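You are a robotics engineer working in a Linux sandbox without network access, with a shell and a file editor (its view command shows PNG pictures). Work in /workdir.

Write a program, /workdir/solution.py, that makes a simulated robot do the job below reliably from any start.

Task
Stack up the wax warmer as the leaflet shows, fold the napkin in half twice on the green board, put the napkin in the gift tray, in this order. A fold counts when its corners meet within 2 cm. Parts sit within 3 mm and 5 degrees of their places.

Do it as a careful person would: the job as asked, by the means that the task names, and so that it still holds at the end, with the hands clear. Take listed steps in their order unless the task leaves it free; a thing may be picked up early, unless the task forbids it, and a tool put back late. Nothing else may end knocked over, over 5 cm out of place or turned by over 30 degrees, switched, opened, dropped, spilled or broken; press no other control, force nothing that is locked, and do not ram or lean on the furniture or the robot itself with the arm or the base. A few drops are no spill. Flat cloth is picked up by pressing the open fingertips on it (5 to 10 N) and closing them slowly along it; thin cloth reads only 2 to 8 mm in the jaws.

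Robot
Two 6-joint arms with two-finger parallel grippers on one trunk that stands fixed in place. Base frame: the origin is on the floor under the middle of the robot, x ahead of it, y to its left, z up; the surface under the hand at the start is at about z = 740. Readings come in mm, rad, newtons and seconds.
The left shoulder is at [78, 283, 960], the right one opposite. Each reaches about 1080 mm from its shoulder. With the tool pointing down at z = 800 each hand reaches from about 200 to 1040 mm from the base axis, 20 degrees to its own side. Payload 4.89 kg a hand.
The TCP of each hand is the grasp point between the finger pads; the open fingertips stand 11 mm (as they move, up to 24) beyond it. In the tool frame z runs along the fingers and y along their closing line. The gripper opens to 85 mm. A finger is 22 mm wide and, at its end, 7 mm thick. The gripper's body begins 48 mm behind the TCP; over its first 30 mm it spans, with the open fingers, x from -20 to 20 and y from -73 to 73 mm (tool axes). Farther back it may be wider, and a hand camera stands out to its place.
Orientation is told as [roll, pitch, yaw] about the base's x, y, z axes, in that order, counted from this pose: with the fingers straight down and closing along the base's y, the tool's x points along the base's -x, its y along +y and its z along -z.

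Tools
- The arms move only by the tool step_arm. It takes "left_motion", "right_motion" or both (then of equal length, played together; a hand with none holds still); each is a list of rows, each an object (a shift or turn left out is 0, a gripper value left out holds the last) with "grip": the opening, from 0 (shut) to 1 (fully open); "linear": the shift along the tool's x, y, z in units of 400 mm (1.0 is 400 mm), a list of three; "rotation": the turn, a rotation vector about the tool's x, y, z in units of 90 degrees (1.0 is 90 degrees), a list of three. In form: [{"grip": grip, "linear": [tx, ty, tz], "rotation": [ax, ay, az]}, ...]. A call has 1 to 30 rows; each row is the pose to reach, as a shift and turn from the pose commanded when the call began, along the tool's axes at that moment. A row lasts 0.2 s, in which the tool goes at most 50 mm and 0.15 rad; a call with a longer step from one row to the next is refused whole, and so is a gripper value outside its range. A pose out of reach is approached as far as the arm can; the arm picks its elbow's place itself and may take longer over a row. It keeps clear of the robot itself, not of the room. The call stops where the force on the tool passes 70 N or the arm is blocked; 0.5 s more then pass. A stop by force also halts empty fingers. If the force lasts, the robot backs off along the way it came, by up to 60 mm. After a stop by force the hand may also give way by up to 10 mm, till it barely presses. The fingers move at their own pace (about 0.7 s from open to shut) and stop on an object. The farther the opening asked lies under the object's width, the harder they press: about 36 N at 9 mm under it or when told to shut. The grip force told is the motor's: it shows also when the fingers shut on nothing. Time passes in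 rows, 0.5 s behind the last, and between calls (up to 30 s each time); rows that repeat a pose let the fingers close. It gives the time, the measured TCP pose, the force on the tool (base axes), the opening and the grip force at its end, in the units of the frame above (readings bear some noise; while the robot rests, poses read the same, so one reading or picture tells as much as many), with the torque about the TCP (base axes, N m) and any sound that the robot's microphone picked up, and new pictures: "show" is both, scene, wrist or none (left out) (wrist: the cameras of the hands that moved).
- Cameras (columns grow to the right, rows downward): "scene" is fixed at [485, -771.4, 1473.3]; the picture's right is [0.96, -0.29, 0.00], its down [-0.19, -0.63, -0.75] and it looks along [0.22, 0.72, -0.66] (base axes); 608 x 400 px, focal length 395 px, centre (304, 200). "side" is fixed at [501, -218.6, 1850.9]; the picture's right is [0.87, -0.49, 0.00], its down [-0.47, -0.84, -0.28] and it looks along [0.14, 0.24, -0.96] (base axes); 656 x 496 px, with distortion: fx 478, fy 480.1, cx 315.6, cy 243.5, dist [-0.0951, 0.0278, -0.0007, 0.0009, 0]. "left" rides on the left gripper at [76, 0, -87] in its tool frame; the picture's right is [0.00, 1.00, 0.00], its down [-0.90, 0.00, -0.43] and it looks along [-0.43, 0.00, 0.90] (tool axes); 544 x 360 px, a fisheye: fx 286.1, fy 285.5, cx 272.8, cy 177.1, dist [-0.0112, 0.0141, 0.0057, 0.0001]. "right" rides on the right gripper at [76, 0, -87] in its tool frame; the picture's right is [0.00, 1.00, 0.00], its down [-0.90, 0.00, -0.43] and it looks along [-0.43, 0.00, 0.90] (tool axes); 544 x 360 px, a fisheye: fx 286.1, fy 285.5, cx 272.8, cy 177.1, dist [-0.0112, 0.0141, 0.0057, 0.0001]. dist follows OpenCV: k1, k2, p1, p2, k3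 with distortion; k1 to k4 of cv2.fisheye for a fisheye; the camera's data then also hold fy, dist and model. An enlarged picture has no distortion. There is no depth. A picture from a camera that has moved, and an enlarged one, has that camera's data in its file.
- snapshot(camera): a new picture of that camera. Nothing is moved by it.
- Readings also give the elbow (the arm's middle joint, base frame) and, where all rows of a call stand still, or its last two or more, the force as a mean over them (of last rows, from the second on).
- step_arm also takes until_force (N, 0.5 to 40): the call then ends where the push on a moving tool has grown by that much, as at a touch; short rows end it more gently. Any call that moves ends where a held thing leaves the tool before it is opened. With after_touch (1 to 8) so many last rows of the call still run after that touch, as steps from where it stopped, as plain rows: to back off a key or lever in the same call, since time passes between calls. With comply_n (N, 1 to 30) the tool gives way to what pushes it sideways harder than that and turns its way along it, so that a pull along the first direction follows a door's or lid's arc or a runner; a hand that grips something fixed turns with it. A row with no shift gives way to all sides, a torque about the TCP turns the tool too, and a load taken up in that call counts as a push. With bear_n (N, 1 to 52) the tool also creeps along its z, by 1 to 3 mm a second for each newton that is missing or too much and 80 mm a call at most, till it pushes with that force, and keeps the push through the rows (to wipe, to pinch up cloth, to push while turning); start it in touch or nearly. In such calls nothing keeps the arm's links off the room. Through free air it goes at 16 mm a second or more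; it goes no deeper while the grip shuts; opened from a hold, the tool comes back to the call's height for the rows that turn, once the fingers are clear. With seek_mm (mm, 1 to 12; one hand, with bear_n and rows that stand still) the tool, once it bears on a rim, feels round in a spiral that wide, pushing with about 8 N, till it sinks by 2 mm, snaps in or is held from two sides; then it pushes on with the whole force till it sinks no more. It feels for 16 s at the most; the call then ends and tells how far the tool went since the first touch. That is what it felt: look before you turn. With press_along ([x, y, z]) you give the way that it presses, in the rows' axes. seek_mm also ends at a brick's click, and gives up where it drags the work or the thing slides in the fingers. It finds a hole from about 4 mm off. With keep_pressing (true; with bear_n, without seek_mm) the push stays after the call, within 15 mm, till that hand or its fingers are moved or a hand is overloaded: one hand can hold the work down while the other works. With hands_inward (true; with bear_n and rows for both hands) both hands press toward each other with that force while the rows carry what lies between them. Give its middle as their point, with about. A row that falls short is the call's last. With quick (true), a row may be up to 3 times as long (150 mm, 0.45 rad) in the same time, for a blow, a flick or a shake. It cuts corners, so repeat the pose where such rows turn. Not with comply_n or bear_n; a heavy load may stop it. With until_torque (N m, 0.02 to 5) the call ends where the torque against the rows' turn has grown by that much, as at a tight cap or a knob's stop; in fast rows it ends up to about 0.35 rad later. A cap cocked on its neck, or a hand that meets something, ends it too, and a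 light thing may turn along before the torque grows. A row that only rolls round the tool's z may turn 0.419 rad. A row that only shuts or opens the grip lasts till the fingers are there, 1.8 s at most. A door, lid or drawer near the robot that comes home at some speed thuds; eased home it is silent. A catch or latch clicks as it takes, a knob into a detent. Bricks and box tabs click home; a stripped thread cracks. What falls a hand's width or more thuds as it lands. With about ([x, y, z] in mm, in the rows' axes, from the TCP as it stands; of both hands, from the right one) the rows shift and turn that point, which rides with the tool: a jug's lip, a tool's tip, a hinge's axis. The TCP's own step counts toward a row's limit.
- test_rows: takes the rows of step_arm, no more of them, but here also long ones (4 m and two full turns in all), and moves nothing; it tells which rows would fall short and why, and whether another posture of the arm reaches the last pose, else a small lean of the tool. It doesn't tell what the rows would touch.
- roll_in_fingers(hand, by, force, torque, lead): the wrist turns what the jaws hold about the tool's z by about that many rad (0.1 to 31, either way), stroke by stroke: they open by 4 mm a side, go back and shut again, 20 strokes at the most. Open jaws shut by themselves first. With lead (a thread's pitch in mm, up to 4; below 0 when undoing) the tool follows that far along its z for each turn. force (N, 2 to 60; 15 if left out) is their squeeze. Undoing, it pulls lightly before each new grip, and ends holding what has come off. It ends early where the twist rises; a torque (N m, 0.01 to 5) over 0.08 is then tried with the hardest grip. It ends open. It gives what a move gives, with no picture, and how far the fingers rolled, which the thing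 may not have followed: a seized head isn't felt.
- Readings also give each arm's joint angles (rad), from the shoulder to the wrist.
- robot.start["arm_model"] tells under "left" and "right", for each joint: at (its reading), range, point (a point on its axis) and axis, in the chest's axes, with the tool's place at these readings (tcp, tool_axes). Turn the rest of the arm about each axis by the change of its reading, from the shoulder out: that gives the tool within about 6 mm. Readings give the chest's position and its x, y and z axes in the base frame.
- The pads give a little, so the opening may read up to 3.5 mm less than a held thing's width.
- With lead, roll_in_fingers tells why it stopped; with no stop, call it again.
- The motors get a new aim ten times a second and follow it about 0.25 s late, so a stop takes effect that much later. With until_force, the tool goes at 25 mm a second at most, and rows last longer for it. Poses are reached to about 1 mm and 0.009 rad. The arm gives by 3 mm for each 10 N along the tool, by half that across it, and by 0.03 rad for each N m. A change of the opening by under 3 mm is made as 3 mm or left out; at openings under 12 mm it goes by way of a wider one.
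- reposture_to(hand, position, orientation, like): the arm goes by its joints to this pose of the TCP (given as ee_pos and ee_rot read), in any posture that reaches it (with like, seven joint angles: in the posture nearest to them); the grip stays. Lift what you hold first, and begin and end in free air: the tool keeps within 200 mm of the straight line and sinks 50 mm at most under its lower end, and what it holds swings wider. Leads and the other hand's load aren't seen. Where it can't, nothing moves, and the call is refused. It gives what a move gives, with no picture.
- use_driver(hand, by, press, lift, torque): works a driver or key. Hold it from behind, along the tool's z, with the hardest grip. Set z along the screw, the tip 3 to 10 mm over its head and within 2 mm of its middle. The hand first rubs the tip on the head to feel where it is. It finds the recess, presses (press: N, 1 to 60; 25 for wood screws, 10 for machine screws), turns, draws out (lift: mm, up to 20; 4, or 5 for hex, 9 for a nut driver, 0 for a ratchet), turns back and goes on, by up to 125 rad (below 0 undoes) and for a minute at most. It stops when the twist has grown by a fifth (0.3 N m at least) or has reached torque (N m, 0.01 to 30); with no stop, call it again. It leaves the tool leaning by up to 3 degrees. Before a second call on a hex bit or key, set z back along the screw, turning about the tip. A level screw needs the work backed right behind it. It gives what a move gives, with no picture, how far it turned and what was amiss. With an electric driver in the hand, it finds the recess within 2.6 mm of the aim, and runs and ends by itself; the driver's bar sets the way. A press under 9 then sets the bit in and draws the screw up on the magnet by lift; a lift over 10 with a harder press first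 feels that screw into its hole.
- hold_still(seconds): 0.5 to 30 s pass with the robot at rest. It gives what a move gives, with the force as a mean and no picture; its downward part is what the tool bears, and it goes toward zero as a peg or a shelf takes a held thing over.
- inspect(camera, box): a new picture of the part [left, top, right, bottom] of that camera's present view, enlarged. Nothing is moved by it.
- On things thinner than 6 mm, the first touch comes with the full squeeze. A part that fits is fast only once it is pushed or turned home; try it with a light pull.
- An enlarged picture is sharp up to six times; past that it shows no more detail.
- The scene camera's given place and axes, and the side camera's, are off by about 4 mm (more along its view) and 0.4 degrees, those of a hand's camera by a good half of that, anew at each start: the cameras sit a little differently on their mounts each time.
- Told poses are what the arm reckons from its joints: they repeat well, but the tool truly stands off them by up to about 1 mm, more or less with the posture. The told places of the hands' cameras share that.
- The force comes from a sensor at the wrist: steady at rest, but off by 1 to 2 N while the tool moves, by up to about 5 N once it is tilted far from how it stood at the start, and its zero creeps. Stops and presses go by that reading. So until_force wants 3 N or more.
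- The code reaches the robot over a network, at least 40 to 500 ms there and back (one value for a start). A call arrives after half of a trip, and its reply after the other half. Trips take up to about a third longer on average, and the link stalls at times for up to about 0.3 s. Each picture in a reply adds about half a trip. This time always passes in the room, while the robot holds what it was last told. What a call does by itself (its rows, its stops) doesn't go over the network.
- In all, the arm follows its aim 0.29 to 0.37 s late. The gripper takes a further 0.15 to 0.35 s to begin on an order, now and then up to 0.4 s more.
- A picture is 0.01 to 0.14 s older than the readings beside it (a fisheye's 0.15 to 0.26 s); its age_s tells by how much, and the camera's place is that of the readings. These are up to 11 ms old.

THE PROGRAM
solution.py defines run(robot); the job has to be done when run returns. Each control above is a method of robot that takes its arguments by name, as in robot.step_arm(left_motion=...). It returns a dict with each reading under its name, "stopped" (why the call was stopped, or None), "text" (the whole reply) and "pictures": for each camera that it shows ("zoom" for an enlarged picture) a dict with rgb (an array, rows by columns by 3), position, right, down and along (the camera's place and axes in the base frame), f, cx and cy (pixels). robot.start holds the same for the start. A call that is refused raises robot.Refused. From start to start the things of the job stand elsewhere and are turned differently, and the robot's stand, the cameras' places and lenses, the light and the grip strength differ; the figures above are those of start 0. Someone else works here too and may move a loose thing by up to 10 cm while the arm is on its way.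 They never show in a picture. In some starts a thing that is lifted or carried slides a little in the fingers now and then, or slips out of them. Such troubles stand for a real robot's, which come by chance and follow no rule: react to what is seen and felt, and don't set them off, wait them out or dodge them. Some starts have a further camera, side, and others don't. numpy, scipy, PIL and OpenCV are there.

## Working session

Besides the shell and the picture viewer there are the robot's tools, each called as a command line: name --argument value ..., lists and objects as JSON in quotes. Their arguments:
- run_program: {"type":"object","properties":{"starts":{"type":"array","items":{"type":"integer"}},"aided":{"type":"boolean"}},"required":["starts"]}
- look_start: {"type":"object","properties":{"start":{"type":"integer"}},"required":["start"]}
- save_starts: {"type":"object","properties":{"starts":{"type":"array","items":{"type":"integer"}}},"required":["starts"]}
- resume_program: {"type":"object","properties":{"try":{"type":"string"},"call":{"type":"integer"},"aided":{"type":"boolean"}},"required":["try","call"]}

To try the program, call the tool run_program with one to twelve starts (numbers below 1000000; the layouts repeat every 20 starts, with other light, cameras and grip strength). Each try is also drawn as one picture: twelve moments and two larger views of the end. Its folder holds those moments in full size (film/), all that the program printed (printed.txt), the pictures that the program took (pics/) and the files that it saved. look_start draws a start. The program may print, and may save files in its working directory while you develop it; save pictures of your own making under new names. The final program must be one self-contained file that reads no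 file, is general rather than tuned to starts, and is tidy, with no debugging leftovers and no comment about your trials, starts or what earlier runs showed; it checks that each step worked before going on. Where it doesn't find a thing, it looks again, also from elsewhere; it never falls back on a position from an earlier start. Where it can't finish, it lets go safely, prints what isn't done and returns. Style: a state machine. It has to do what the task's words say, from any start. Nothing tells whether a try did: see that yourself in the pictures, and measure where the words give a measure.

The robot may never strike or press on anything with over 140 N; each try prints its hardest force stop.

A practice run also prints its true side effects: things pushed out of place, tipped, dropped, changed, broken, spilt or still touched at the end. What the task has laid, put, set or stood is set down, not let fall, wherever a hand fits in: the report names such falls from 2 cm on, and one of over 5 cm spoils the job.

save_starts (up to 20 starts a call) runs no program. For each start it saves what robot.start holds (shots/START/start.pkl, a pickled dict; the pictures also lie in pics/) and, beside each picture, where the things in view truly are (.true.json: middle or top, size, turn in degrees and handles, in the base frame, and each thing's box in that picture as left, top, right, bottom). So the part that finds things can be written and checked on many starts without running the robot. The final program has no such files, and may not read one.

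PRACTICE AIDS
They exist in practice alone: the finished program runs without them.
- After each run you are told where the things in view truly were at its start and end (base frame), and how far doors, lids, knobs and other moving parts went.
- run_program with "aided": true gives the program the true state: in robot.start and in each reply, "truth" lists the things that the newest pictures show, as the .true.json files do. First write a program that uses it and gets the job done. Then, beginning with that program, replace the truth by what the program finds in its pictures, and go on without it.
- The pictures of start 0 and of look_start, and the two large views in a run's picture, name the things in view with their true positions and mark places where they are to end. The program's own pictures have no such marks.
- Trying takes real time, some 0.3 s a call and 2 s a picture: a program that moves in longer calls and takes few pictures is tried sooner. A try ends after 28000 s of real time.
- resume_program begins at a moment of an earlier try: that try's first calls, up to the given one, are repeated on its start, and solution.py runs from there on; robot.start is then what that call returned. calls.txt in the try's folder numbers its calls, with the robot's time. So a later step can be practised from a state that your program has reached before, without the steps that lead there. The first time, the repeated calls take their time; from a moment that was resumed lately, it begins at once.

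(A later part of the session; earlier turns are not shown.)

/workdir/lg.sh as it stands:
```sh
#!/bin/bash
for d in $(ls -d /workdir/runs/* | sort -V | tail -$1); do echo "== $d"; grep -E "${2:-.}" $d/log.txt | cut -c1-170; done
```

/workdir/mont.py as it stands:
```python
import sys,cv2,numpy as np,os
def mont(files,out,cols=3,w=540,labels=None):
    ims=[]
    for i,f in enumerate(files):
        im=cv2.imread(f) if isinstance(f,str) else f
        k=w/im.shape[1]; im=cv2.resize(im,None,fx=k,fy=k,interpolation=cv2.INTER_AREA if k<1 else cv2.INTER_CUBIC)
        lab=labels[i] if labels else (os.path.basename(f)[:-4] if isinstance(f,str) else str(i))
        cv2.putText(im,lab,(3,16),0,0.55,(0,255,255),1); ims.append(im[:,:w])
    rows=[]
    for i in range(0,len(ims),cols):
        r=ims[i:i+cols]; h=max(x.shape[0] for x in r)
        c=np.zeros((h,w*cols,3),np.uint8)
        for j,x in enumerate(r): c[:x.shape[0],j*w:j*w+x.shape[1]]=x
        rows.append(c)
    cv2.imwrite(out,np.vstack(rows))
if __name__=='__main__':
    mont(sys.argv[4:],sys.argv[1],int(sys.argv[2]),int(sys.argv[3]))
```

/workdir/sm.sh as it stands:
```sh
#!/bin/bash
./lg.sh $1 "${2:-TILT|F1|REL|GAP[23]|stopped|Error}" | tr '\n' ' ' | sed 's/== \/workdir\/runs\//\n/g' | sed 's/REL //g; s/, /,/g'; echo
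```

run_program --starts '[641,642,665,667,686,690,709,718]' --aided true

```text
start 641: the program ran to its end; ended at 174 s after 65 calls; force stops 0; side effects: none; picture: runs/025_start641/film.png
truly, at the start (base frame, mm): warmer foot middle [736.0, 329.0, 750.0], turned 72.0 degrees; tealight cup middle [767.0, 620.0, 749.0], turned 41.0 degrees; tealight middle [591.0, 537.0, 756.0], turned -24.0 degrees; warmer sleeve middle [611.0, 356.0, 775.0], turned 21.0 degrees; copper collar middle [894.0, 340.0, 749.0], turned 63.0 degrees; melting dish middle [899.0, 557.0, 750.0], turned 68.0 degrees; wax tart middle [640.0, 441.0, 748.0], turned -170.0 degrees; pierced dome middle [812.0, 477.0, 760.0], turned 91.0 degrees; napkin middle [730.0, 75.0, 744.0], its own corners [[581.0, 217.0, 745.0], [587.0, -64.0, 745.0], [871.0, -62.0, 745.0], [864.0, 219.0, 745.0]], 100% lying open; green board top [710.0, 80.0, 744.0], turned -90.0 degrees; gift tray top [674.0, -235.0, 745.0], turned -93.0 degrees; gift tray middle [674.0, -235.0, 751.0], turned -93.0 degrees
truly, at the end (base frame, mm): warmer foot middle [736.0, 329.0, 750.0], turned 72.0 degrees; tealight cup middle [767.0, 620.0, 749.0], turned 41.0 degrees; tealight middle [591.0, 537.0, 756.0], turned -24.0 degrees; warmer sleeve middle [611.0, 356.0, 775.0], turned 21.0 degrees; copper collar middle [894.0, 340.0, 749.0], turned 63.0 degrees; melting dish middle [899.0, 557.0, 750.0], turned 68.0 degrees; wax tart middle [640.0, 441.0, 748.0], turned -170.0 degrees; pierced dome middle [812.0, 477.0, 760.0], turned 91.0 degrees; napkin middle [673.0, -243.0, 748.0], its own corners [[598.0, -171.0, 748.0], [611.0, -180.0, 746.0], [618.0, -173.0, 746.0], [611.0, -169.0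, 747.0]], 26% lying open; green board top [710.0, 80.0, 744.0], turned -90.0 degrees; gift tray top [674.0, -235.0, 745.0], turned -93.0 degrees; gift tray middle [674.0, -235.0, 751.0], turned -93.0 degrees

start 642: the program ran to its end; ended at 163 s after 68 calls; force stops 0; side effects: none; picture: runs/025_start642/film.png
truly, at the start (base frame, mm): warmer foot middle [743.0, 181.0, 750.0], turned 16.0 degrees; tealight cup middle [598.0, 156.0, 749.0], turned 165.0 degrees; tealight middle [848.0, 404.0, 756.0], turned -18.0 degrees; warmer sleeve middle [710.0, 287.0, 775.0], turned -91.0 degrees; copper collar middle [896.0, 222.0, 749.0], turned 101.0 degrees; melting dish middle [928.0, 312.0, 750.0], turned 38.0 degrees; wax tart middle [628.0, 260.0, 748.0], turned 148.0 degrees; pierced dome middle [624.0, 411.0, 760.0], turned 13.0 degrees; napkin middle [749.0, -82.0, 744.0], its own corners [[588.0, 46.0, 745.0], [619.0, -233.0, 745.0], [902.0, -206.0, 745.0], [870.0, 74.0, 745.0]], 100% lying open; green board top [760.0, -70.0, 744.0], turned -90.0 degrees; gift tray top [684.0, -377.0, 745.0], turned -92.0 degrees; gift tray middle [684.0, -377.0, 751.0], turned -92.0 degrees; wax tablet middle [755.0, 670.0, 789.0], turned -82.0 degrees
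truly, at the end (base frame, mm): warmer foot middle [743.0, 181.0, 750.0], turned 16.0 degrees; tealight cup middle [598.0, 156.0, 749.0], turned 165.0 degrees; tealight middle [848.0, 404.0, 756.0], turned -18.0 degrees; warmer sleeve middle [710.0, 287.0, 775.0], turned -91.0 degrees; copper collar middle [896.0, 222.0, 749.0], turned 101.0 degrees; melting dish middle [928.0, 312.0, 750.0], turned 38.0 degrees; wax tart middle [628.0, 260.0, 748.0], turned 148.0 degrees; pierced dome middle [624.0, 411.0, 760.0], turned 13.0 degrees; napkin middle [683.0, -156.0, 747.0], its own corners [[608.0, -85.0, 746.0], [617.0, -96.0, 745.0], [624.0, -88.0, 745.0], [617.0, -83.0, 746.0]], 27% lying open; green board top [760.0, -70.0, 744.0], turned -90.0 degrees; gift tray top [686.0, -377.0, 745.0], turned -90.0 degrees; gift tray middle [686.0, -377.0, 751.0], turned -90.0 degrees

start 665: the program crashed; ended at 115 s after 41 calls; force stops 0; side effects: gift napkin is still touched; picture: runs/025_start665/film.png
truly, at the start (base frame, mm): warmer foot middle [593.0, 191.0, 750.0], turned -23.0 degrees; tealight cup middle [488.0, 136.0, 749.0], turned 76.0 degrees; tealight middle [547.0, 314.0, 756.0], turned 45.0 degrees; warmer sleeve middle [652.0, 431.0, 775.0], turned 28.0 degrees; copper collar middle [773.0, 224.0, 749.0], turned -44.0 degrees; melting dish middle [819.0, 115.0, 750.0], turned -3.0 degrees; wax tart middle [730.0, 115.0, 748.0], turned -89.0 degrees; pierced dome middle [810.0, 401.0, 760.0], turned -162.0 degrees; napkin middle [630.0, -131.0, 744.0], its own corners [[488.0, 18.0, 745.0], [481.0, -263.0, 745.0], [764.0, -275.0, 745.0], [771.0, 6.0, 745.0]], 100% lying open; green board top [660.0, -120.0, 744.0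], turned -90.0 degrees; gift tray top [609.0, -428.0, 745.0], turned -96.0 degrees; gift tray middle [609.0, -428.0, 751.0], turned -96.0 degrees; wax tablet middle [655.0, 620.0, 789.0], turned -82.0 degrees; folded class t-shirt middle [702.0, 627.0, 771.0], turned -89.0 degrees; folded class t-shirt middle [694.0, 619.0, 750.0], turned -91.0 degrees
truly, at the end (base frame, mm): warmer foot middle [593.0, 191.0, 750.0], turned -23.0 degrees; tealight cup middle [488.0, 136.0, 749.0], turned 76.0 degrees; tealight middle [547.0, 314.0, 756.0], turned 45.0 degrees; warmer sleeve middle [652.0, 431.0, 775.0], turned 28.0 degrees; copper collar middle [773.0, 224.0, 749.0], turned -44.0 degrees; melting dish middle [819.0, 115.0, 750.0], turned -3.0 degrees; wax tart middle [730.0, 115.0, 748.0], turned -89.0 degrees; pierced dome middle [810.0, 401.0, 760.0], turned -162.0 degrees; napkin middle [579.0, -207.0, 752.0], its own corners [[508.0, -135.0, 745.0], [520.0, -146.0, 745.0], [529.0, -136.0, 745.0], [516.0, -131.0, 745.0]], 25% lying open; green board top [660.0, -120.0, 744.0], turned -90.0 degrees; gift tray top [609.0, -428.0, 745.0], turned -96.0 degrees; gift tray middle [609.0, -428.0, 751.0], turned -96.0 degrees
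Traceback (most recent call last):
  File "solution.py", line 8, in run
    order=fold1(g,B,P); carry(g,B,P,order,*fold2(g,B,P,order))
                                           ~~~~~^^^^^^^^^^^^^
  File "<string>", line 109, in fold2
  File "<string>", line 47, in lay
RuntimeError: short

start 667: the program ran to its end; ended at 165 s after 64 calls; force stops 0; side effects: none; picture: runs/025_start667/film.png
truly, at the start (base frame, mm): warmer foot middle [636.0, 286.0, 750.0], turned -152.0 degrees; tealight cup middle [746.0, 153.0, 749.0], turned -97.0 degrees; tealight middle [785.0, 236.0, 756.0], turned 50.0 degrees; warmer sleeve middle [760.0, 330.0, 775.0], turned -53.0 degrees; copper collar middle [746.0, 481.0, 749.0], turned 53.0 degrees; melting dish middle [876.0, 267.0, 750.0], turned 101.0 degrees; wax tart middle [632.0, 447.0, 748.0], turned -145.0 degrees; pierced dome middle [875.0, 364.0, 760.0], turned 10.0 degrees; napkin middle [780.0, -79.0, 744.0], its own corners [[626.0, 58.0, 745.0], [642.0, -222.0, 745.0], [925.0, -212.0, 745.0], [909.0, 69.0, 745.0]], 100% lying open; green board top [760.0, -70.0, 744.0], turned -90.0 degrees; gift tray top [787.0, -393.0, 745.0], turned -84.0 degrees; wax tablet middle [755.0, 670.0, 789.0], turned -82.0 degrees; folded class t-shirt middle [802.0, 677.0, 771.0], turned -89.0 degrees; folded class t-shirt middle [794.0, 669.0, 750.0], turned -91.0 degrees
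truly, at the end (base frame, mm): warmer foot middle [636.0, 286.0, 750.0], turned -152.0 degrees; tealight cup middle [746.0, 153.0, 749.0], turned -97.0 degrees; tealight middle [785.0, 236.0, 756.0], turned 50.0 degrees; warmer sleeve middle [760.0, 330.0, 775.0], turned -53.0 degrees; copper collar middle [746.0, 481.0, 749.0], turned 53.0 degrees; melting dish middle [876.0, 267.0, 750.0], turned 101.0 degrees; wax tart middle [632.0, 447.0, 748.0], turned -145.0 degrees; pierced dome middle [875.0, 364.0, 760.0], turned 10.0 degrees; napkin middle [787.0, -402.0, 748.0], its own corners [[709.0, -333.0, 748.0], [722.0, -339.0, 746.0], [728.0, -335.0, 746.0], [720.0, -332.0, 747.0]], 27% lying open; green board top [760.0, -70.0, 744.0], turned -90.0 degrees; gift tray top [787.0, -393.0, 745.0], turned -84.0 degrees; gift tray middle [787.0, -393.0, 751.0], turned -84.0 degrees

start 686: the program ran to its end; ended at 145 s after 64 calls; force stops 0; side effects: none; picture: runs/025_start686/film.png
truly, at the start (base frame, mm): warmer foot middle [709.0, 308.0, 750.0], turned -37.0 degrees; tealight cup middle [599.0, 502.0, 749.0], turned -176.0 degrees; tealight middle [584.0, 269.0, 756.0], turned 93.0 degrees; warmer sleeve middle [700.0, 556.0, 775.0], turned -8.0 degrees; copper collar middle [850.0, 349.0, 749.0], turned -26.0 degrees; melting dish middle [605.0, 421.0, 750.0], turned -99.0 degrees; wax tart middle [778.0, 411.0, 748.0], turned 89.0 degrees; pierced dome middle [831.0, 536.0, 760.0], turned 85.0 degrees; napkin middle [736.0, 24.0, 744.0], its own corners [[586.0, 165.0, 745.0], [594.0, -116.0, 745.0], [878.0, -112.0, 745.0], [869.0, 169.0, 745.0]], 100% lying open; green board top [710.0, 30.0, 744.0], turned -90.0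 degrees; gift tray top [684.0, -283.0, 745.0], turned -83.0 degrees; wax tablet middle [705.0, 770.0, 789.0], turned -82.0 degrees; folded class t-shirt middle [752.0, 777.0, 771.0], turned -89.0 degrees; folded class t-shirt middle [744.0, 769.0, 750.0], turned -91.0 degrees; gift tray middle [684.0, -283.0, 751.0], turned -83.0 degrees
truly, at the end (base frame, mm): warmer foot middle [709.0, 308.0, 750.0], turned -37.0 degrees; tealight cup middle [599.0, 502.0, 749.0], turned -176.0 degrees; tealight middle [584.0, 269.0, 756.0], turned 93.0 degrees; warmer sleeve middle [700.0, 556.0, 775.0], turned -8.0 degrees; copper collar middle [850.0, 349.0, 749.0], turned -26.0 degrees; melting dish middle [605.0, 421.0, 750.0], turned -99.0 degrees; wax tart middle [778.0, 411.0, 748.0], turned 89.0 degrees; pierced dome middle [831.0, 536.0, 760.0], turned 85.0 degrees; napkin middle [685.0, -59.0, 747.0], its own corners [[607.0, 9.0, 746.0], [618.0, -2.0, 745.0], [628.0, 9.0, 745.0], [617.0, 12.0, 745.0]], 28% lying open; green board top [710.0, 30.0, 744.0], turned -90.0 degrees; gift tray top [673.0, -258.0, 745.0], turned -90.0 degrees; gift tray middle [673.0, -258.0, 751.0], turned -90.0 degrees

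start 690: the program ran to its end; ended at 143 s after 63 calls; force stops 0; side effects: none; picture: runs/025_start690/film.png
truly, at the start (base frame, mm): warmer foot middle [633.0, 242.0, 750.0], turned 112.0 degrees; tealight cup middle [524.0, 439.0, 749.0], turned -129.0 degrees; tealight middle [470.0, 275.0, 756.0], turned 38.0 degrees; warmer sleeve middle [775.0, 291.0, 775.0], turned -74.0 degrees; copper collar middle [683.0, 357.0, 749.0], turned -85.0 degrees; melting dish middle [802.0, 190.0, 750.0], turned 80.0 degrees; wax tart middle [647.0, 528.0, 748.0], turned 32.0 degrees; pierced dome middle [782.0, 395.0, 760.0], turned -149.0 degrees; napkin middle [598.0, -9.0, 744.0], its own corners [[453.0, 138.0, 745.0], [451.0, -144.0, 745.0], [735.0, -151.0, 745.0], [736.0, 131.0, 745.0]], 100% lying open; green board top [610.0, -20.0, 744.0], turned -90.0 degrees; gift tray top [586.0, -322.0, 745.0], turned -87.0 degrees; gift tray middle [586.0, -322.0, 751.0], turned -87.0 degrees; wax tablet middle [605.0, 720.0, 789.0], turned -82.0 degrees; folded class t-shirt middle [652.0, 727.0, 771.0], turned -89.0 degrees; folded class t-shirt middle [644.0, 719.0, 750.0], turned -91.0 degrees; warmer leaflet middle [963.0, 255.0, 873.0], turned -91.0 degrees
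truly, at the end (base frame, mm): warmer foot middle [633.0, 242.0, 750.0], turned 112.0 degrees; tealight cup middle [524.0, 439.0, 749.0], turned -129.0 degrees; tealight middle [470.0, 275.0, 756.0], turned 38.0 degrees; warmer sleeve middle [775.0, 291.0, 775.0], turned -74.0 degrees; copper collar middle [683.0, 357.0, 749.0], turned -85.0 degrees; melting dish middle [802.0, 190.0, 750.0], turned 80.0 degrees; wax tart middle [647.0, 528.0, 748.0], turned 32.0 degrees; pierced dome middle [782.0, 395.0, 760.0], turned -149.0 degrees; napkin middle [584.0, -327.0, 748.0], its own corners [[508.0, -255.0, 747.0], [515.0, -267.0, 746.0], [527.0, -258.0, 746.0], [521.0, -255.0, 747.0]], 27% lying open; green board top [610.0, -20.0, 744.0], turned -90.0 degrees; gift tray top [586.0, -322.0, 745.0], turned -87.0 degrees; gift tray middle [586.0, -322.0, 751.0], turned -87.0 degrees

start 709: the program crashed; ended at 167 s after 62 calls; force stops 0; side effects: none; picture: runs/025_start709/film.png
truly, at the start (base frame, mm): warmer foot middle [758.0, 332.0, 750.0], turned -146.0 degrees; tealight cup middle [597.0, 308.0, 749.0], turned -103.0 degrees; tealight middle [688.0, 456.0, 756.0], turned -16.0 degrees; warmer sleeve middle [623.0, 563.0, 775.0], turned -122.0 degrees; copper collar middle [879.0, 326.0, 749.0], turned 35.0 degrees; melting dish middle [920.0, 452.0, 750.0], turned -92.0 degrees; wax tart middle [628.0, 374.0, 748.0], turned 144.0 degrees; pierced dome middle [803.0, 498.0, 760.0], turned 72.0 degrees; napkin middle [762.0, 63.0, 744.0], its own corners [[623.0, 215.0, 745.0], [610.0, -66.0, 745.0], [893.0, -84.0, 745.0], [906.0, 198.0, 745.0]], 100% lying open; green board top [760.0, 80.0, 744.0], turned -90.0 degrees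; gift tray top [696.0, -245.0, 745.0], turned -94.0 degrees; gift tray middle [696.0, -245.0, 751.0], turned -94.0 degrees
truly, at the end (base frame, mm): warmer foot middle [758.0, 332.0, 750.0], turned -146.0 degrees; tealight cup middle [597.0, 308.0, 749.0], turned -103.0 degrees; tealight middle [688.0, 456.0, 756.0], turned -16.0 degrees; warmer sleeve middle [623.0, 563.0, 775.0], turned -122.0 degrees; copper collar middle [879.0, 326.0, 749.0], turned 35.0 degrees; melting dish middle [920.0, 452.0, 750.0], turned -92.0 degrees; wax tart middle [628.0, 374.0, 748.0], turned 144.0 degrees; pierced dome middle [803.0, 498.0, 760.0], turned 72.0 degrees; napkin middle [699.0, -13.0, 748.0], its own corners [[624.0, 64.0, 745.0], [637.0, 46.0, 744.0], [650.0, 58.0, 745.0], [635.0, 63.0, 745.0]], 28% lying open; green board top [760.0, 80.0, 744.0], turned -90.0 degrees; gift tray top [696.0, -245.0, 745.0], turned -94.0 degrees; gift tray middle [696.0, -245.0, 751.0], turned -94.0 degrees
Traceback (most recent call last):
  File "solution.py", line 8, in run
    order=fold1(g,B,P); carry(g,B,P,order,*fold2(g,B,P,order))
                        ~~~~~^^^^^^^^^^^^^^^^^^^^^^^^^^^^^^^^^
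  File "<string>", line 126, in carry
  File "<string>", line 41, in path
Refused: row 1 steps farther than a row can; nothing moved

start 718: the program crashed; ended at 126 s after 44 calls; force stops 0; side effects: gift napkin is still touched; picture: runs/025_start718/film.png
truly, at the start (base frame, mm): warmer foot middle [787.0, 152.0, 750.0], turned -175.0 degrees; tealight cup middle [673.0, 221.0, 749.0], turned -147.0 degrees; tealight middle [641.0, 112.0, 756.0], turned -147.0 degrees; warmer sleeve middle [771.0, 295.0, 775.0], turned -40.0 degrees; copper collar middle [903.0, 151.0, 749.0], turned 38.0 degrees; melting dish middle [876.0, 260.0, 750.0], turned -8.0 degrees; wax tart middle [644.0, 378.0, 748.0], turned 50.0 degrees; pierced dome middle [782.0, 400.0, 760.0], turned -101.0 degrees; napkin middle [784.0, -141.0, 744.0], its own corners [[636.0, 3.0, 745.0], [640.0, -279.0, 745.0], [923.0, -280.0, 745.0], [920.0, 1.0, 745.0]], 100% lying open; green board top [760.0, -120.0, 744.0], turned -90.0 degrees; gift tray top [781.0, -430.0, 745.0], turned -95.0 degrees; gift tray middle [781.0, -430.0, 751.0], turned -95.0 degrees; wax tablet middle [755.0, 620.0, 789.0], turned -82.0 degrees
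truly, at the end (base frame, mm): warmer foot middle [787.0, 152.0, 750.0], turned -175.0 degrees; tealight cup middle [673.0, 221.0, 749.0], turned -147.0 degrees; tealight middle [641.0, 112.0, 756.0], turned -147.0 degrees; warmer sleeve middle [771.0, 295.0, 775.0], turned -40.0 degrees; copper collar middle [903.0, 151.0, 749.0], turned 38.0 degrees; melting dish middle [876.0, 260.0, 750.0], turned -8.0 degrees; wax tart middle [644.0, 378.0, 748.0], turned 50.0 degrees; pierced dome middle [782.0, 400.0, 760.0], turned -101.0 degrees; napkin middle [669.0, -135.0, 801.0], its own corners [[589.0, -92.0, 750.0], [607.0, -132.0, 745.0], [614.0, -112.0, 745.0], [604.0, -106.0, 745.0]], 14% lying open; green board top [760.0, -120.0, 744.0], turned -90.0 degrees; gift tray top [781.0, -430.0, 745.0], turned -95.0 degrees; gift tray middle [781.0, -430.0, 751.0], turned -95.0 degrees
Traceback (most recent call last):
  File "solution.py", line 8, in run
    order=fold1(g,B,P); carry(g,B,P,order,*fold2(g,B,P,order))
                                           ~~~~~^^^^^^^^^^^^^
  File "<string>", line 109, in fold2
  File "<string>", line 47, in lay
RuntimeError: short
```

```bash
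cd /workdir; ./sm.sh 8 'TILT x|F1|REL [hF]|GAP[23]|stopped|Error|SHORT|INTRAY'; F=""; for d in runs/025*; do F="$F $(ls $d/pics/*_right.png | tail -2)"; done; python3 mont.py view/a.png 4 400 $F
```

```text
025_start641 F1 [-4.  4.] [-4.  3.] GAP2 right [4.0,4.0] GAP2 right [4.0,4.0] hang [(-11,5),(9,-9),(-2,-13)] max 24 TILT x short 0 F2 [(-12,-2),(6,-4),(-2,-18)] max 18 GAP3 5.2 F3 [(-13,-2),(7,-4),(0,-11)] max 20 INTRAY [-64.  62.   2.] 
025_start642 F1 [-5.  3.] [-1.  3.] GAP2 right [4.9,4.3] GAP2 right [4.3,2.4] hang [(-10,11),(8,-10),(-1,-15)] max 27 TILT x short 0 F2 [(-9,0),(6,-5),(0,-13)] max 15 GAP3 0.0 F3 [(-9,-2),(7,-5),(0,-13)] max 16 INTRAY [-68. 289.   0.] 
025_start665 F1 [-3.  3.] [0. 4.] GAP2 right [5.3,2.1] GAP2 right [2.8,2.1] hang [(2,2),(12,-19),(8,-19)] max 23 TILT x short 34 SHORT ,1.883,2.155,0.85,-0.431] right_elbow: [301.0,-480.0,1305.0] left joints allow a turn about the tool's z of: [4.014,-1.92] right joints allow a turn about th 
025_start667 F1 [-4.  4.] [1. 3.] GAP2 right [4.9,2.7] GAP2 right [4.6,2.7] hang [(-5,3),(10,-11),(2,-19)] max 23 TILT x short 112 F2 [(-9,0),(7,-3),(0,-9)] max 16 GAP3 6.1 F3 [(-11,-1),(8,-3),(2,-7)] max 19 INTRAY [-67.  58.   2.] 
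025_start686 F1 [-4.  3.] [0. 4.] GAP2 right [5.9,2.6] GAP2 right [2.6,2.6] hang [(-6,2),(10,-21),(2,-28)] max 31 TILT x short 0 F2 [(-7,0),(11,-3),(1,-14)] max 18 GAP3 0.0 F3 [(-10,-3),(11,-3),(1,-14)] max 21 INTRAY [-66. 290.   0.] 
025_start690 F1 [-8.  3.] [0. 3.] GAP2 right [5.2,3.9] GAP2 right [3.9,3.9] hang [(-15,22),(8,-4),(-7,-2)] max 34 TILT x short 0 F2 [(-12,-2),(6,-3),(-8,-20)] max 22 GAP3 6.0 F3 [(-13,0),(6,-3),(-6,-12)] max 19 INTRAY [-68.  63.   2.] 
025_start709 F1 [-4.  3.] [0. 3.] GAP2 right [4.9,1.5] GAP2 right [4.6,1.5] hang [(-6,8),(10,-6),(1,-7)] max 21 TILT x short 0 F2 [(-11,1),(15,-5),(2,-17)] max 26 GAP3 0.0 
025_start718 F1 [-10.   3.] [-4.  1.] GAP2 right [6.0,1.6] GAP2 right [2.4,1.6] hang [(-12,0),(12,-30),(8,-31)] max 38 TILT x short 106 SHORT 54,0.0,1.414,2.021,1.306,0.072] right_elbow: [316.9,-390.0,1296.9] left joints allow a turn about the tool's z of: [3.84,-2.094] right joints allow a turn a 
```

View /workdir/view/a.png

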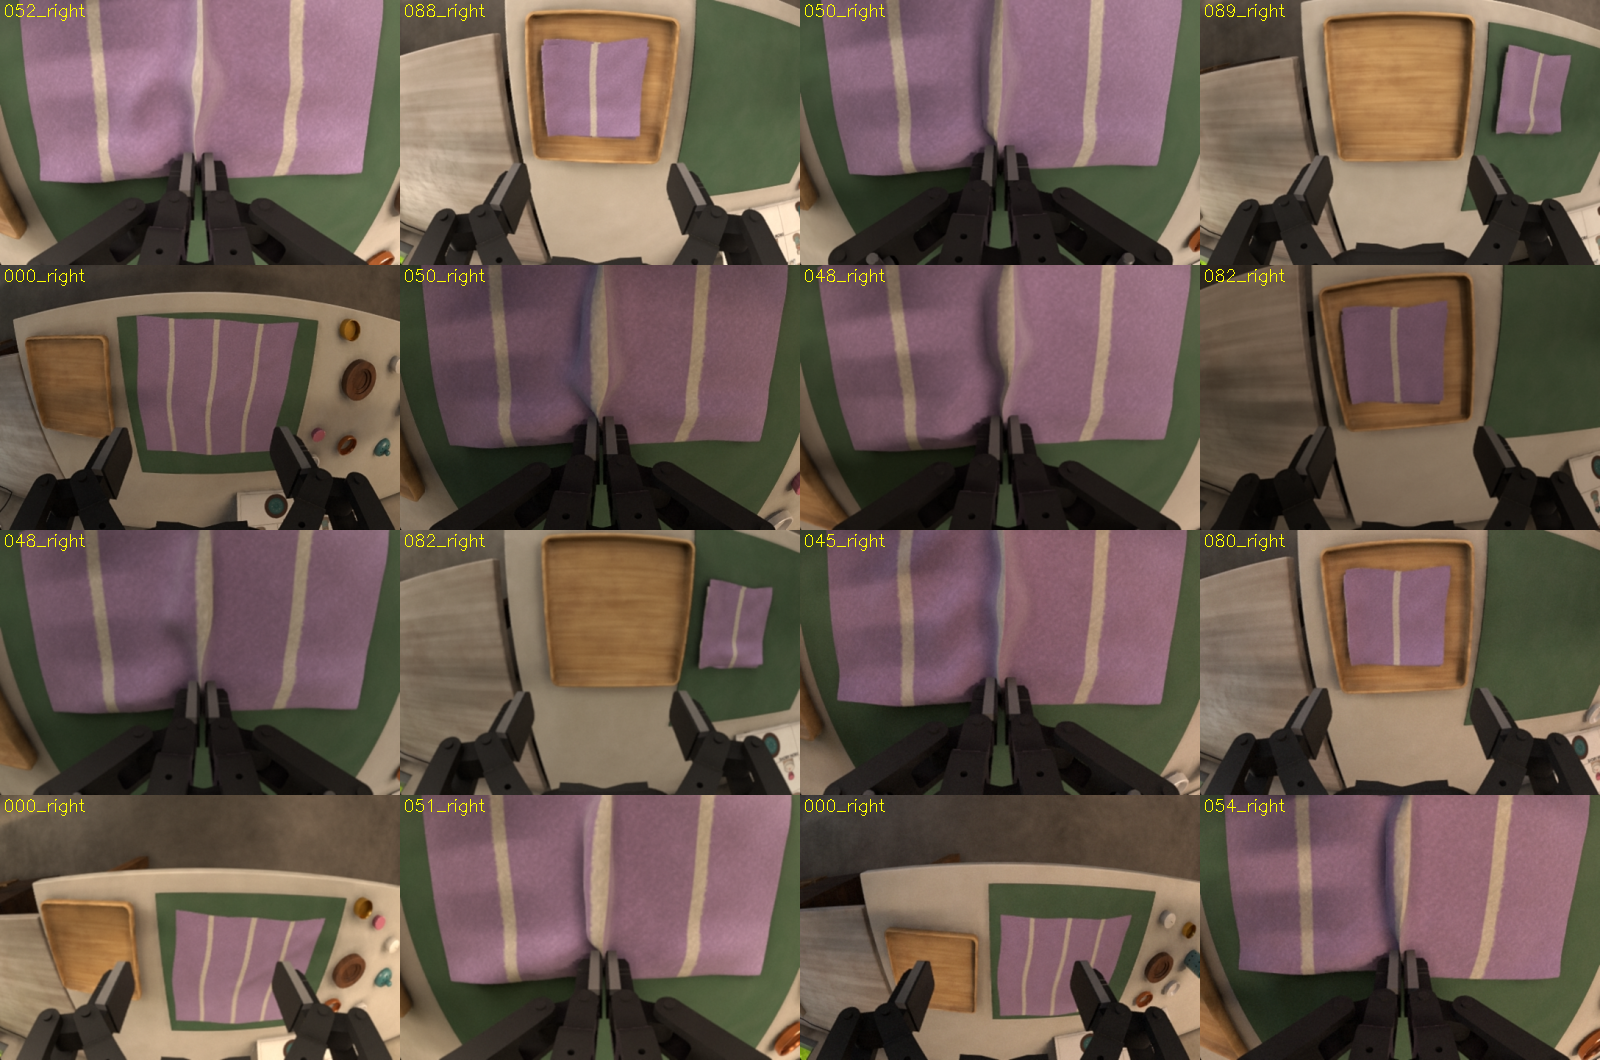

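```bash
cd /workdir && ls && cat base.py && cat solution.py
```

```text
__pycache__
base.py
cloth.py
counter.txt
dat.py
last.sh
lg.sh
log.txt
mont.py
pics
runs
shots
sm.sh
solution.py
start0
t1.py
t2.py
t3.py
t4.py
t5.py
t6.py
tr.py
v0.py
view
import numpy as np, cv2, math, pickle, json
from scipy.spatial.transform import Rotation as Rot
R0=np.diag([-1.,1.,-1.])
def rmat(rpy): return Rot.from_euler('xyz',rpy).as_matrix()@R0
def ori(yaw=0,pitch=0,roll=0): return rmat(np.radians([roll,pitch,yaw]))
class H:
    def __init__(s,robot):
        s.r=robot; s.last=robot.start; s.rd=dict(robot.start)
    def pose(s,h): return np.array(s.rd[h+'_ee_pos'],float), rmat(s.rd[h+'_ee_rot'])
    def upd(s,o):
        s.last=o; s.rd.update(o); return o
    def rows(s,h,p,R=None,grip=None,step=40.,rstep=0.13,n=None):
        p0,Rc=s.pose(h)
        if R is None: R=Rc
        d=Rc.T@(np.array(p,float)-p0); rv=Rot.from_matrix(Rc.T@R).as_rotvec()
        if n is None: n=max(1,int(math.ceil(max(np.linalg.norm(d)/step,np.linalg.norm(rv)/rstep))))
        rows=[]
        for i in range(1,n+1):
            r={'linear':list(d*i/n/400),'rotation':list(rv*i/n/(math.pi/2))}
            if grip is not None: r['grip']=grip
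            rows.append(r)
        return rows
    def move(s,h,p,R=None,grip=None,step=40.,rstep=0.13,n=None,hold=0,**kw):
        rows=s.rows(h,p,R,grip,step,rstep,n)
        if len(rows)>30:
            o=s.upd(s.r.step_arm(**{h+'_motion':rows[:25]})); s.guard(o); return s.move(h,p,R,grip,step,rstep,None,hold,**kw)
        rows+= [rows[-1]]*hold
        o=s.upd(s.r.step_arm(**{h+'_motion':rows},**kw))
        if o['stopped'] and 'as much as' not in o['stopped']: log('stopped',o['stopped'])
        return o
    def path(s,ways,**kw):
        """ways: {hand:[(p,R,grip),...]} one row per entry"""
        args={}
        for h,W in ways.items():
            p0,Rc=s.pose(h); rows=[]
            for p,R,gr in W:
                r={'linear':list(Rc.T@(np.array(p,float)-p0)/400),'rotation':list(Rot.from_matrix(Rc.T@R).as_rotvec()/(math.pi/2))}
                if gr is not None: r['grip']=float(gr)
                rows.append(r)
            args[h+'_motion']=rows
        o=s.upd(s.r.step_arm(**args,**kw))
        if o['stopped']: log('stopped',o['stopped'])
        return o
    def both(s,goals,step=40.,rstep=0.13,hold=0,**kw):
        """goals: {hand:(p,R,grip)}"""
        n=1
        for h,(p,R,gr) in goals.items():
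            p0,Rc=s.pose(h)
            n=max(n,int(math.ceil(max(np.linalg.norm(np.array(p)-p0)/step,np.linalg.norm(Rot.from_matrix(Rc.T@R).as_rotvec())/rstep))))
        ways={}
        for h,(p,R,gr) in goals.items():
            p0,Rc=s.pose(h); rv=Rot.from_matrix(Rc.T@R).as_rotvec()
            W=[(p0+(np.array(p)-p0)*i/n,Rc@Rot.from_rotvec(rv*i/n).as_matrix(),gr) for i in range(1,n+1)]
            ways[h]=W+[W[-1]]*hold
        if n+hold>30:
            s.guard(s.path({h:W[:25] for h,W in ways.items()})); return s.both(goals,step,rstep,hold,**kw)
        return s.path(ways,**kw)
    def guard(s,o):
        s.n=getattr(s,'n',0)+1
        if o['stopped'] or s.n>40: raise RuntimeError(str(o['stopped']))
    def grip(s,hands,vals,**kw):
        o=s.upd(s.r.step_arm(**{h+'_motion':[{'grip':float(v)} for v in vals] for h in hands},**kw))
        if o['stopped']: log('stopped',o['stopped'])
        return o
    def st(s,tag,hands=('left','right')):
        log(tag,s.rd['clock'],*[(h[0],s.rd[h+'_ee_pos'],s.rd[h+'_wrist_force'],s.rd[h+'_finger_gap'],s.rd[h+'_gripper_force']) for h in hands])
    def scene(s,c,half=170,cam='scene'):
        P=s.r.start['pictures'][cam] if cam in s.r.start.get('pictures',{}) else s.r.snapshot(camera=cam)['pictures'][cam]
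        d=np.array(c,float)-P['position']; z=d@P['along']; u=P['cx']+P['f']*(d@P['right'])/z; v=P['cy']+P['f']*(d@P['down'])/z; r=P['f']*half/z
        h,w=P['rgb'].shape[:2]
        o=s.upd(s.r.inspect(camera=cam,box=[int(max(0,u-r)),int(max(0,v-r)),int(min(w,u+r)),int(min(h,v+r))]))
        for t in o.get('truth',[]):
            pass
        return o
_lf=open('log.txt','w')
def log(*a):
    print(*a,file=_lf,flush=True)
def unit(v): v=np.array(v,float); return v/np.linalg.norm(v)
import os,re,time
def startno():
    m=re.search(r'start(\d+)',os.getcwd()); return int(m.group(1)) if m else -1
up=np.array([0,0,1.])
def tipext(gap): return float(np.interp(gap,[0,17,33,42,58,70,85],[24,24,23,22,19.5,16.5,11]))
def nap(o):
    for t in o.get('truth',[]):
        if t['name']=='napkin': return t
def lognap(g,tag=''):
    t=nap(g.last)
    if t:
        C=np.array(t['own_corners']); D=np.linalg.norm(C[:,None,:2]-C[None,:,:2],axis=2)
        log('   nap',tag,C.astype(int).tolist(),t['top_z'],t['lies_open'],'d',[int(D[i,j]) for i in range(4) for j in range(i)])
def Rz(a): return Rot.from_euler('z',a,degrees=True).as_matrix()
def about(axis,deg): return Rot.from_rotvec(unit(axis)*math.radians(deg)).as_matrix()
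def stretch(h,p,R):
    """distance shoulder->wrist1 (max 817)"""
    s=1 if h=='left' else -1
    B=np.array([60,420*s,960.]); W=np.array(p)-R[:,2]*242-B
    r=math.hypot(W[0],W[1]); th=math.atan2(W[1],W[0])+s*math.asin(138/r)*0
    # lateral offset of the wrist centre: -138+138+... 
    off=-s*134.0
    th=math.atan2(W[1],W[0])-math.asin(off/r)
    a=np.array([-math.sin(th),math.cos(th),0]); ax=unit(np.cross(R[:,2],a))
    Wp=W-a*(W@a)-ax*100
    return float(np.linalg.norm(Wp))
def corners(g):
    t=nap(g.last) or nap(g.r.start); return np.array(t['own_corners'])
def tcp(tip,R,gap=0):
    """TCP so that the lowest edge of the fingertips is at tip's height"""
    return np.array(tip)-R[:,2]*tipext(gap)+up*(11*abs(R[2,0])+(7+gap/2)*abs(R[2,1])),R,None
def counter():
    f='/workdir/counter.txt'; n=int(open(f).read()); open(f,'w').write(str(n+1)); return n
exec(open('/workdir/base.py').read()); exec(open('/workdir/cloth.py').read())
def run(robot):
    g=H(robot); v=startno()//20%4
    P=dict(b1=0,fi=9,ni=12,t=24,ft=4,op=42,F=7,a1=30,an=30,af=30,end=0,st=1,ci=22,cop=42,dz=50,dy=0,L=190,a3=0)
    P.update([dict(),dict(an=45,af=45),dict(an=15,af=45),dict(an=45,af=15)][v]); log(P)
    import sys; sys.path.insert(0,'/workdir'); import tr; T=tr.truth(startno()%20); P['tray']=T['gift tray'].get('top') or T['gift tray']['centre']
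    B=np.array(T['green board']['top'])
    order=fold1(g,B,P); carry(g,B,P,order,*fold2(g,B,P,order))
```

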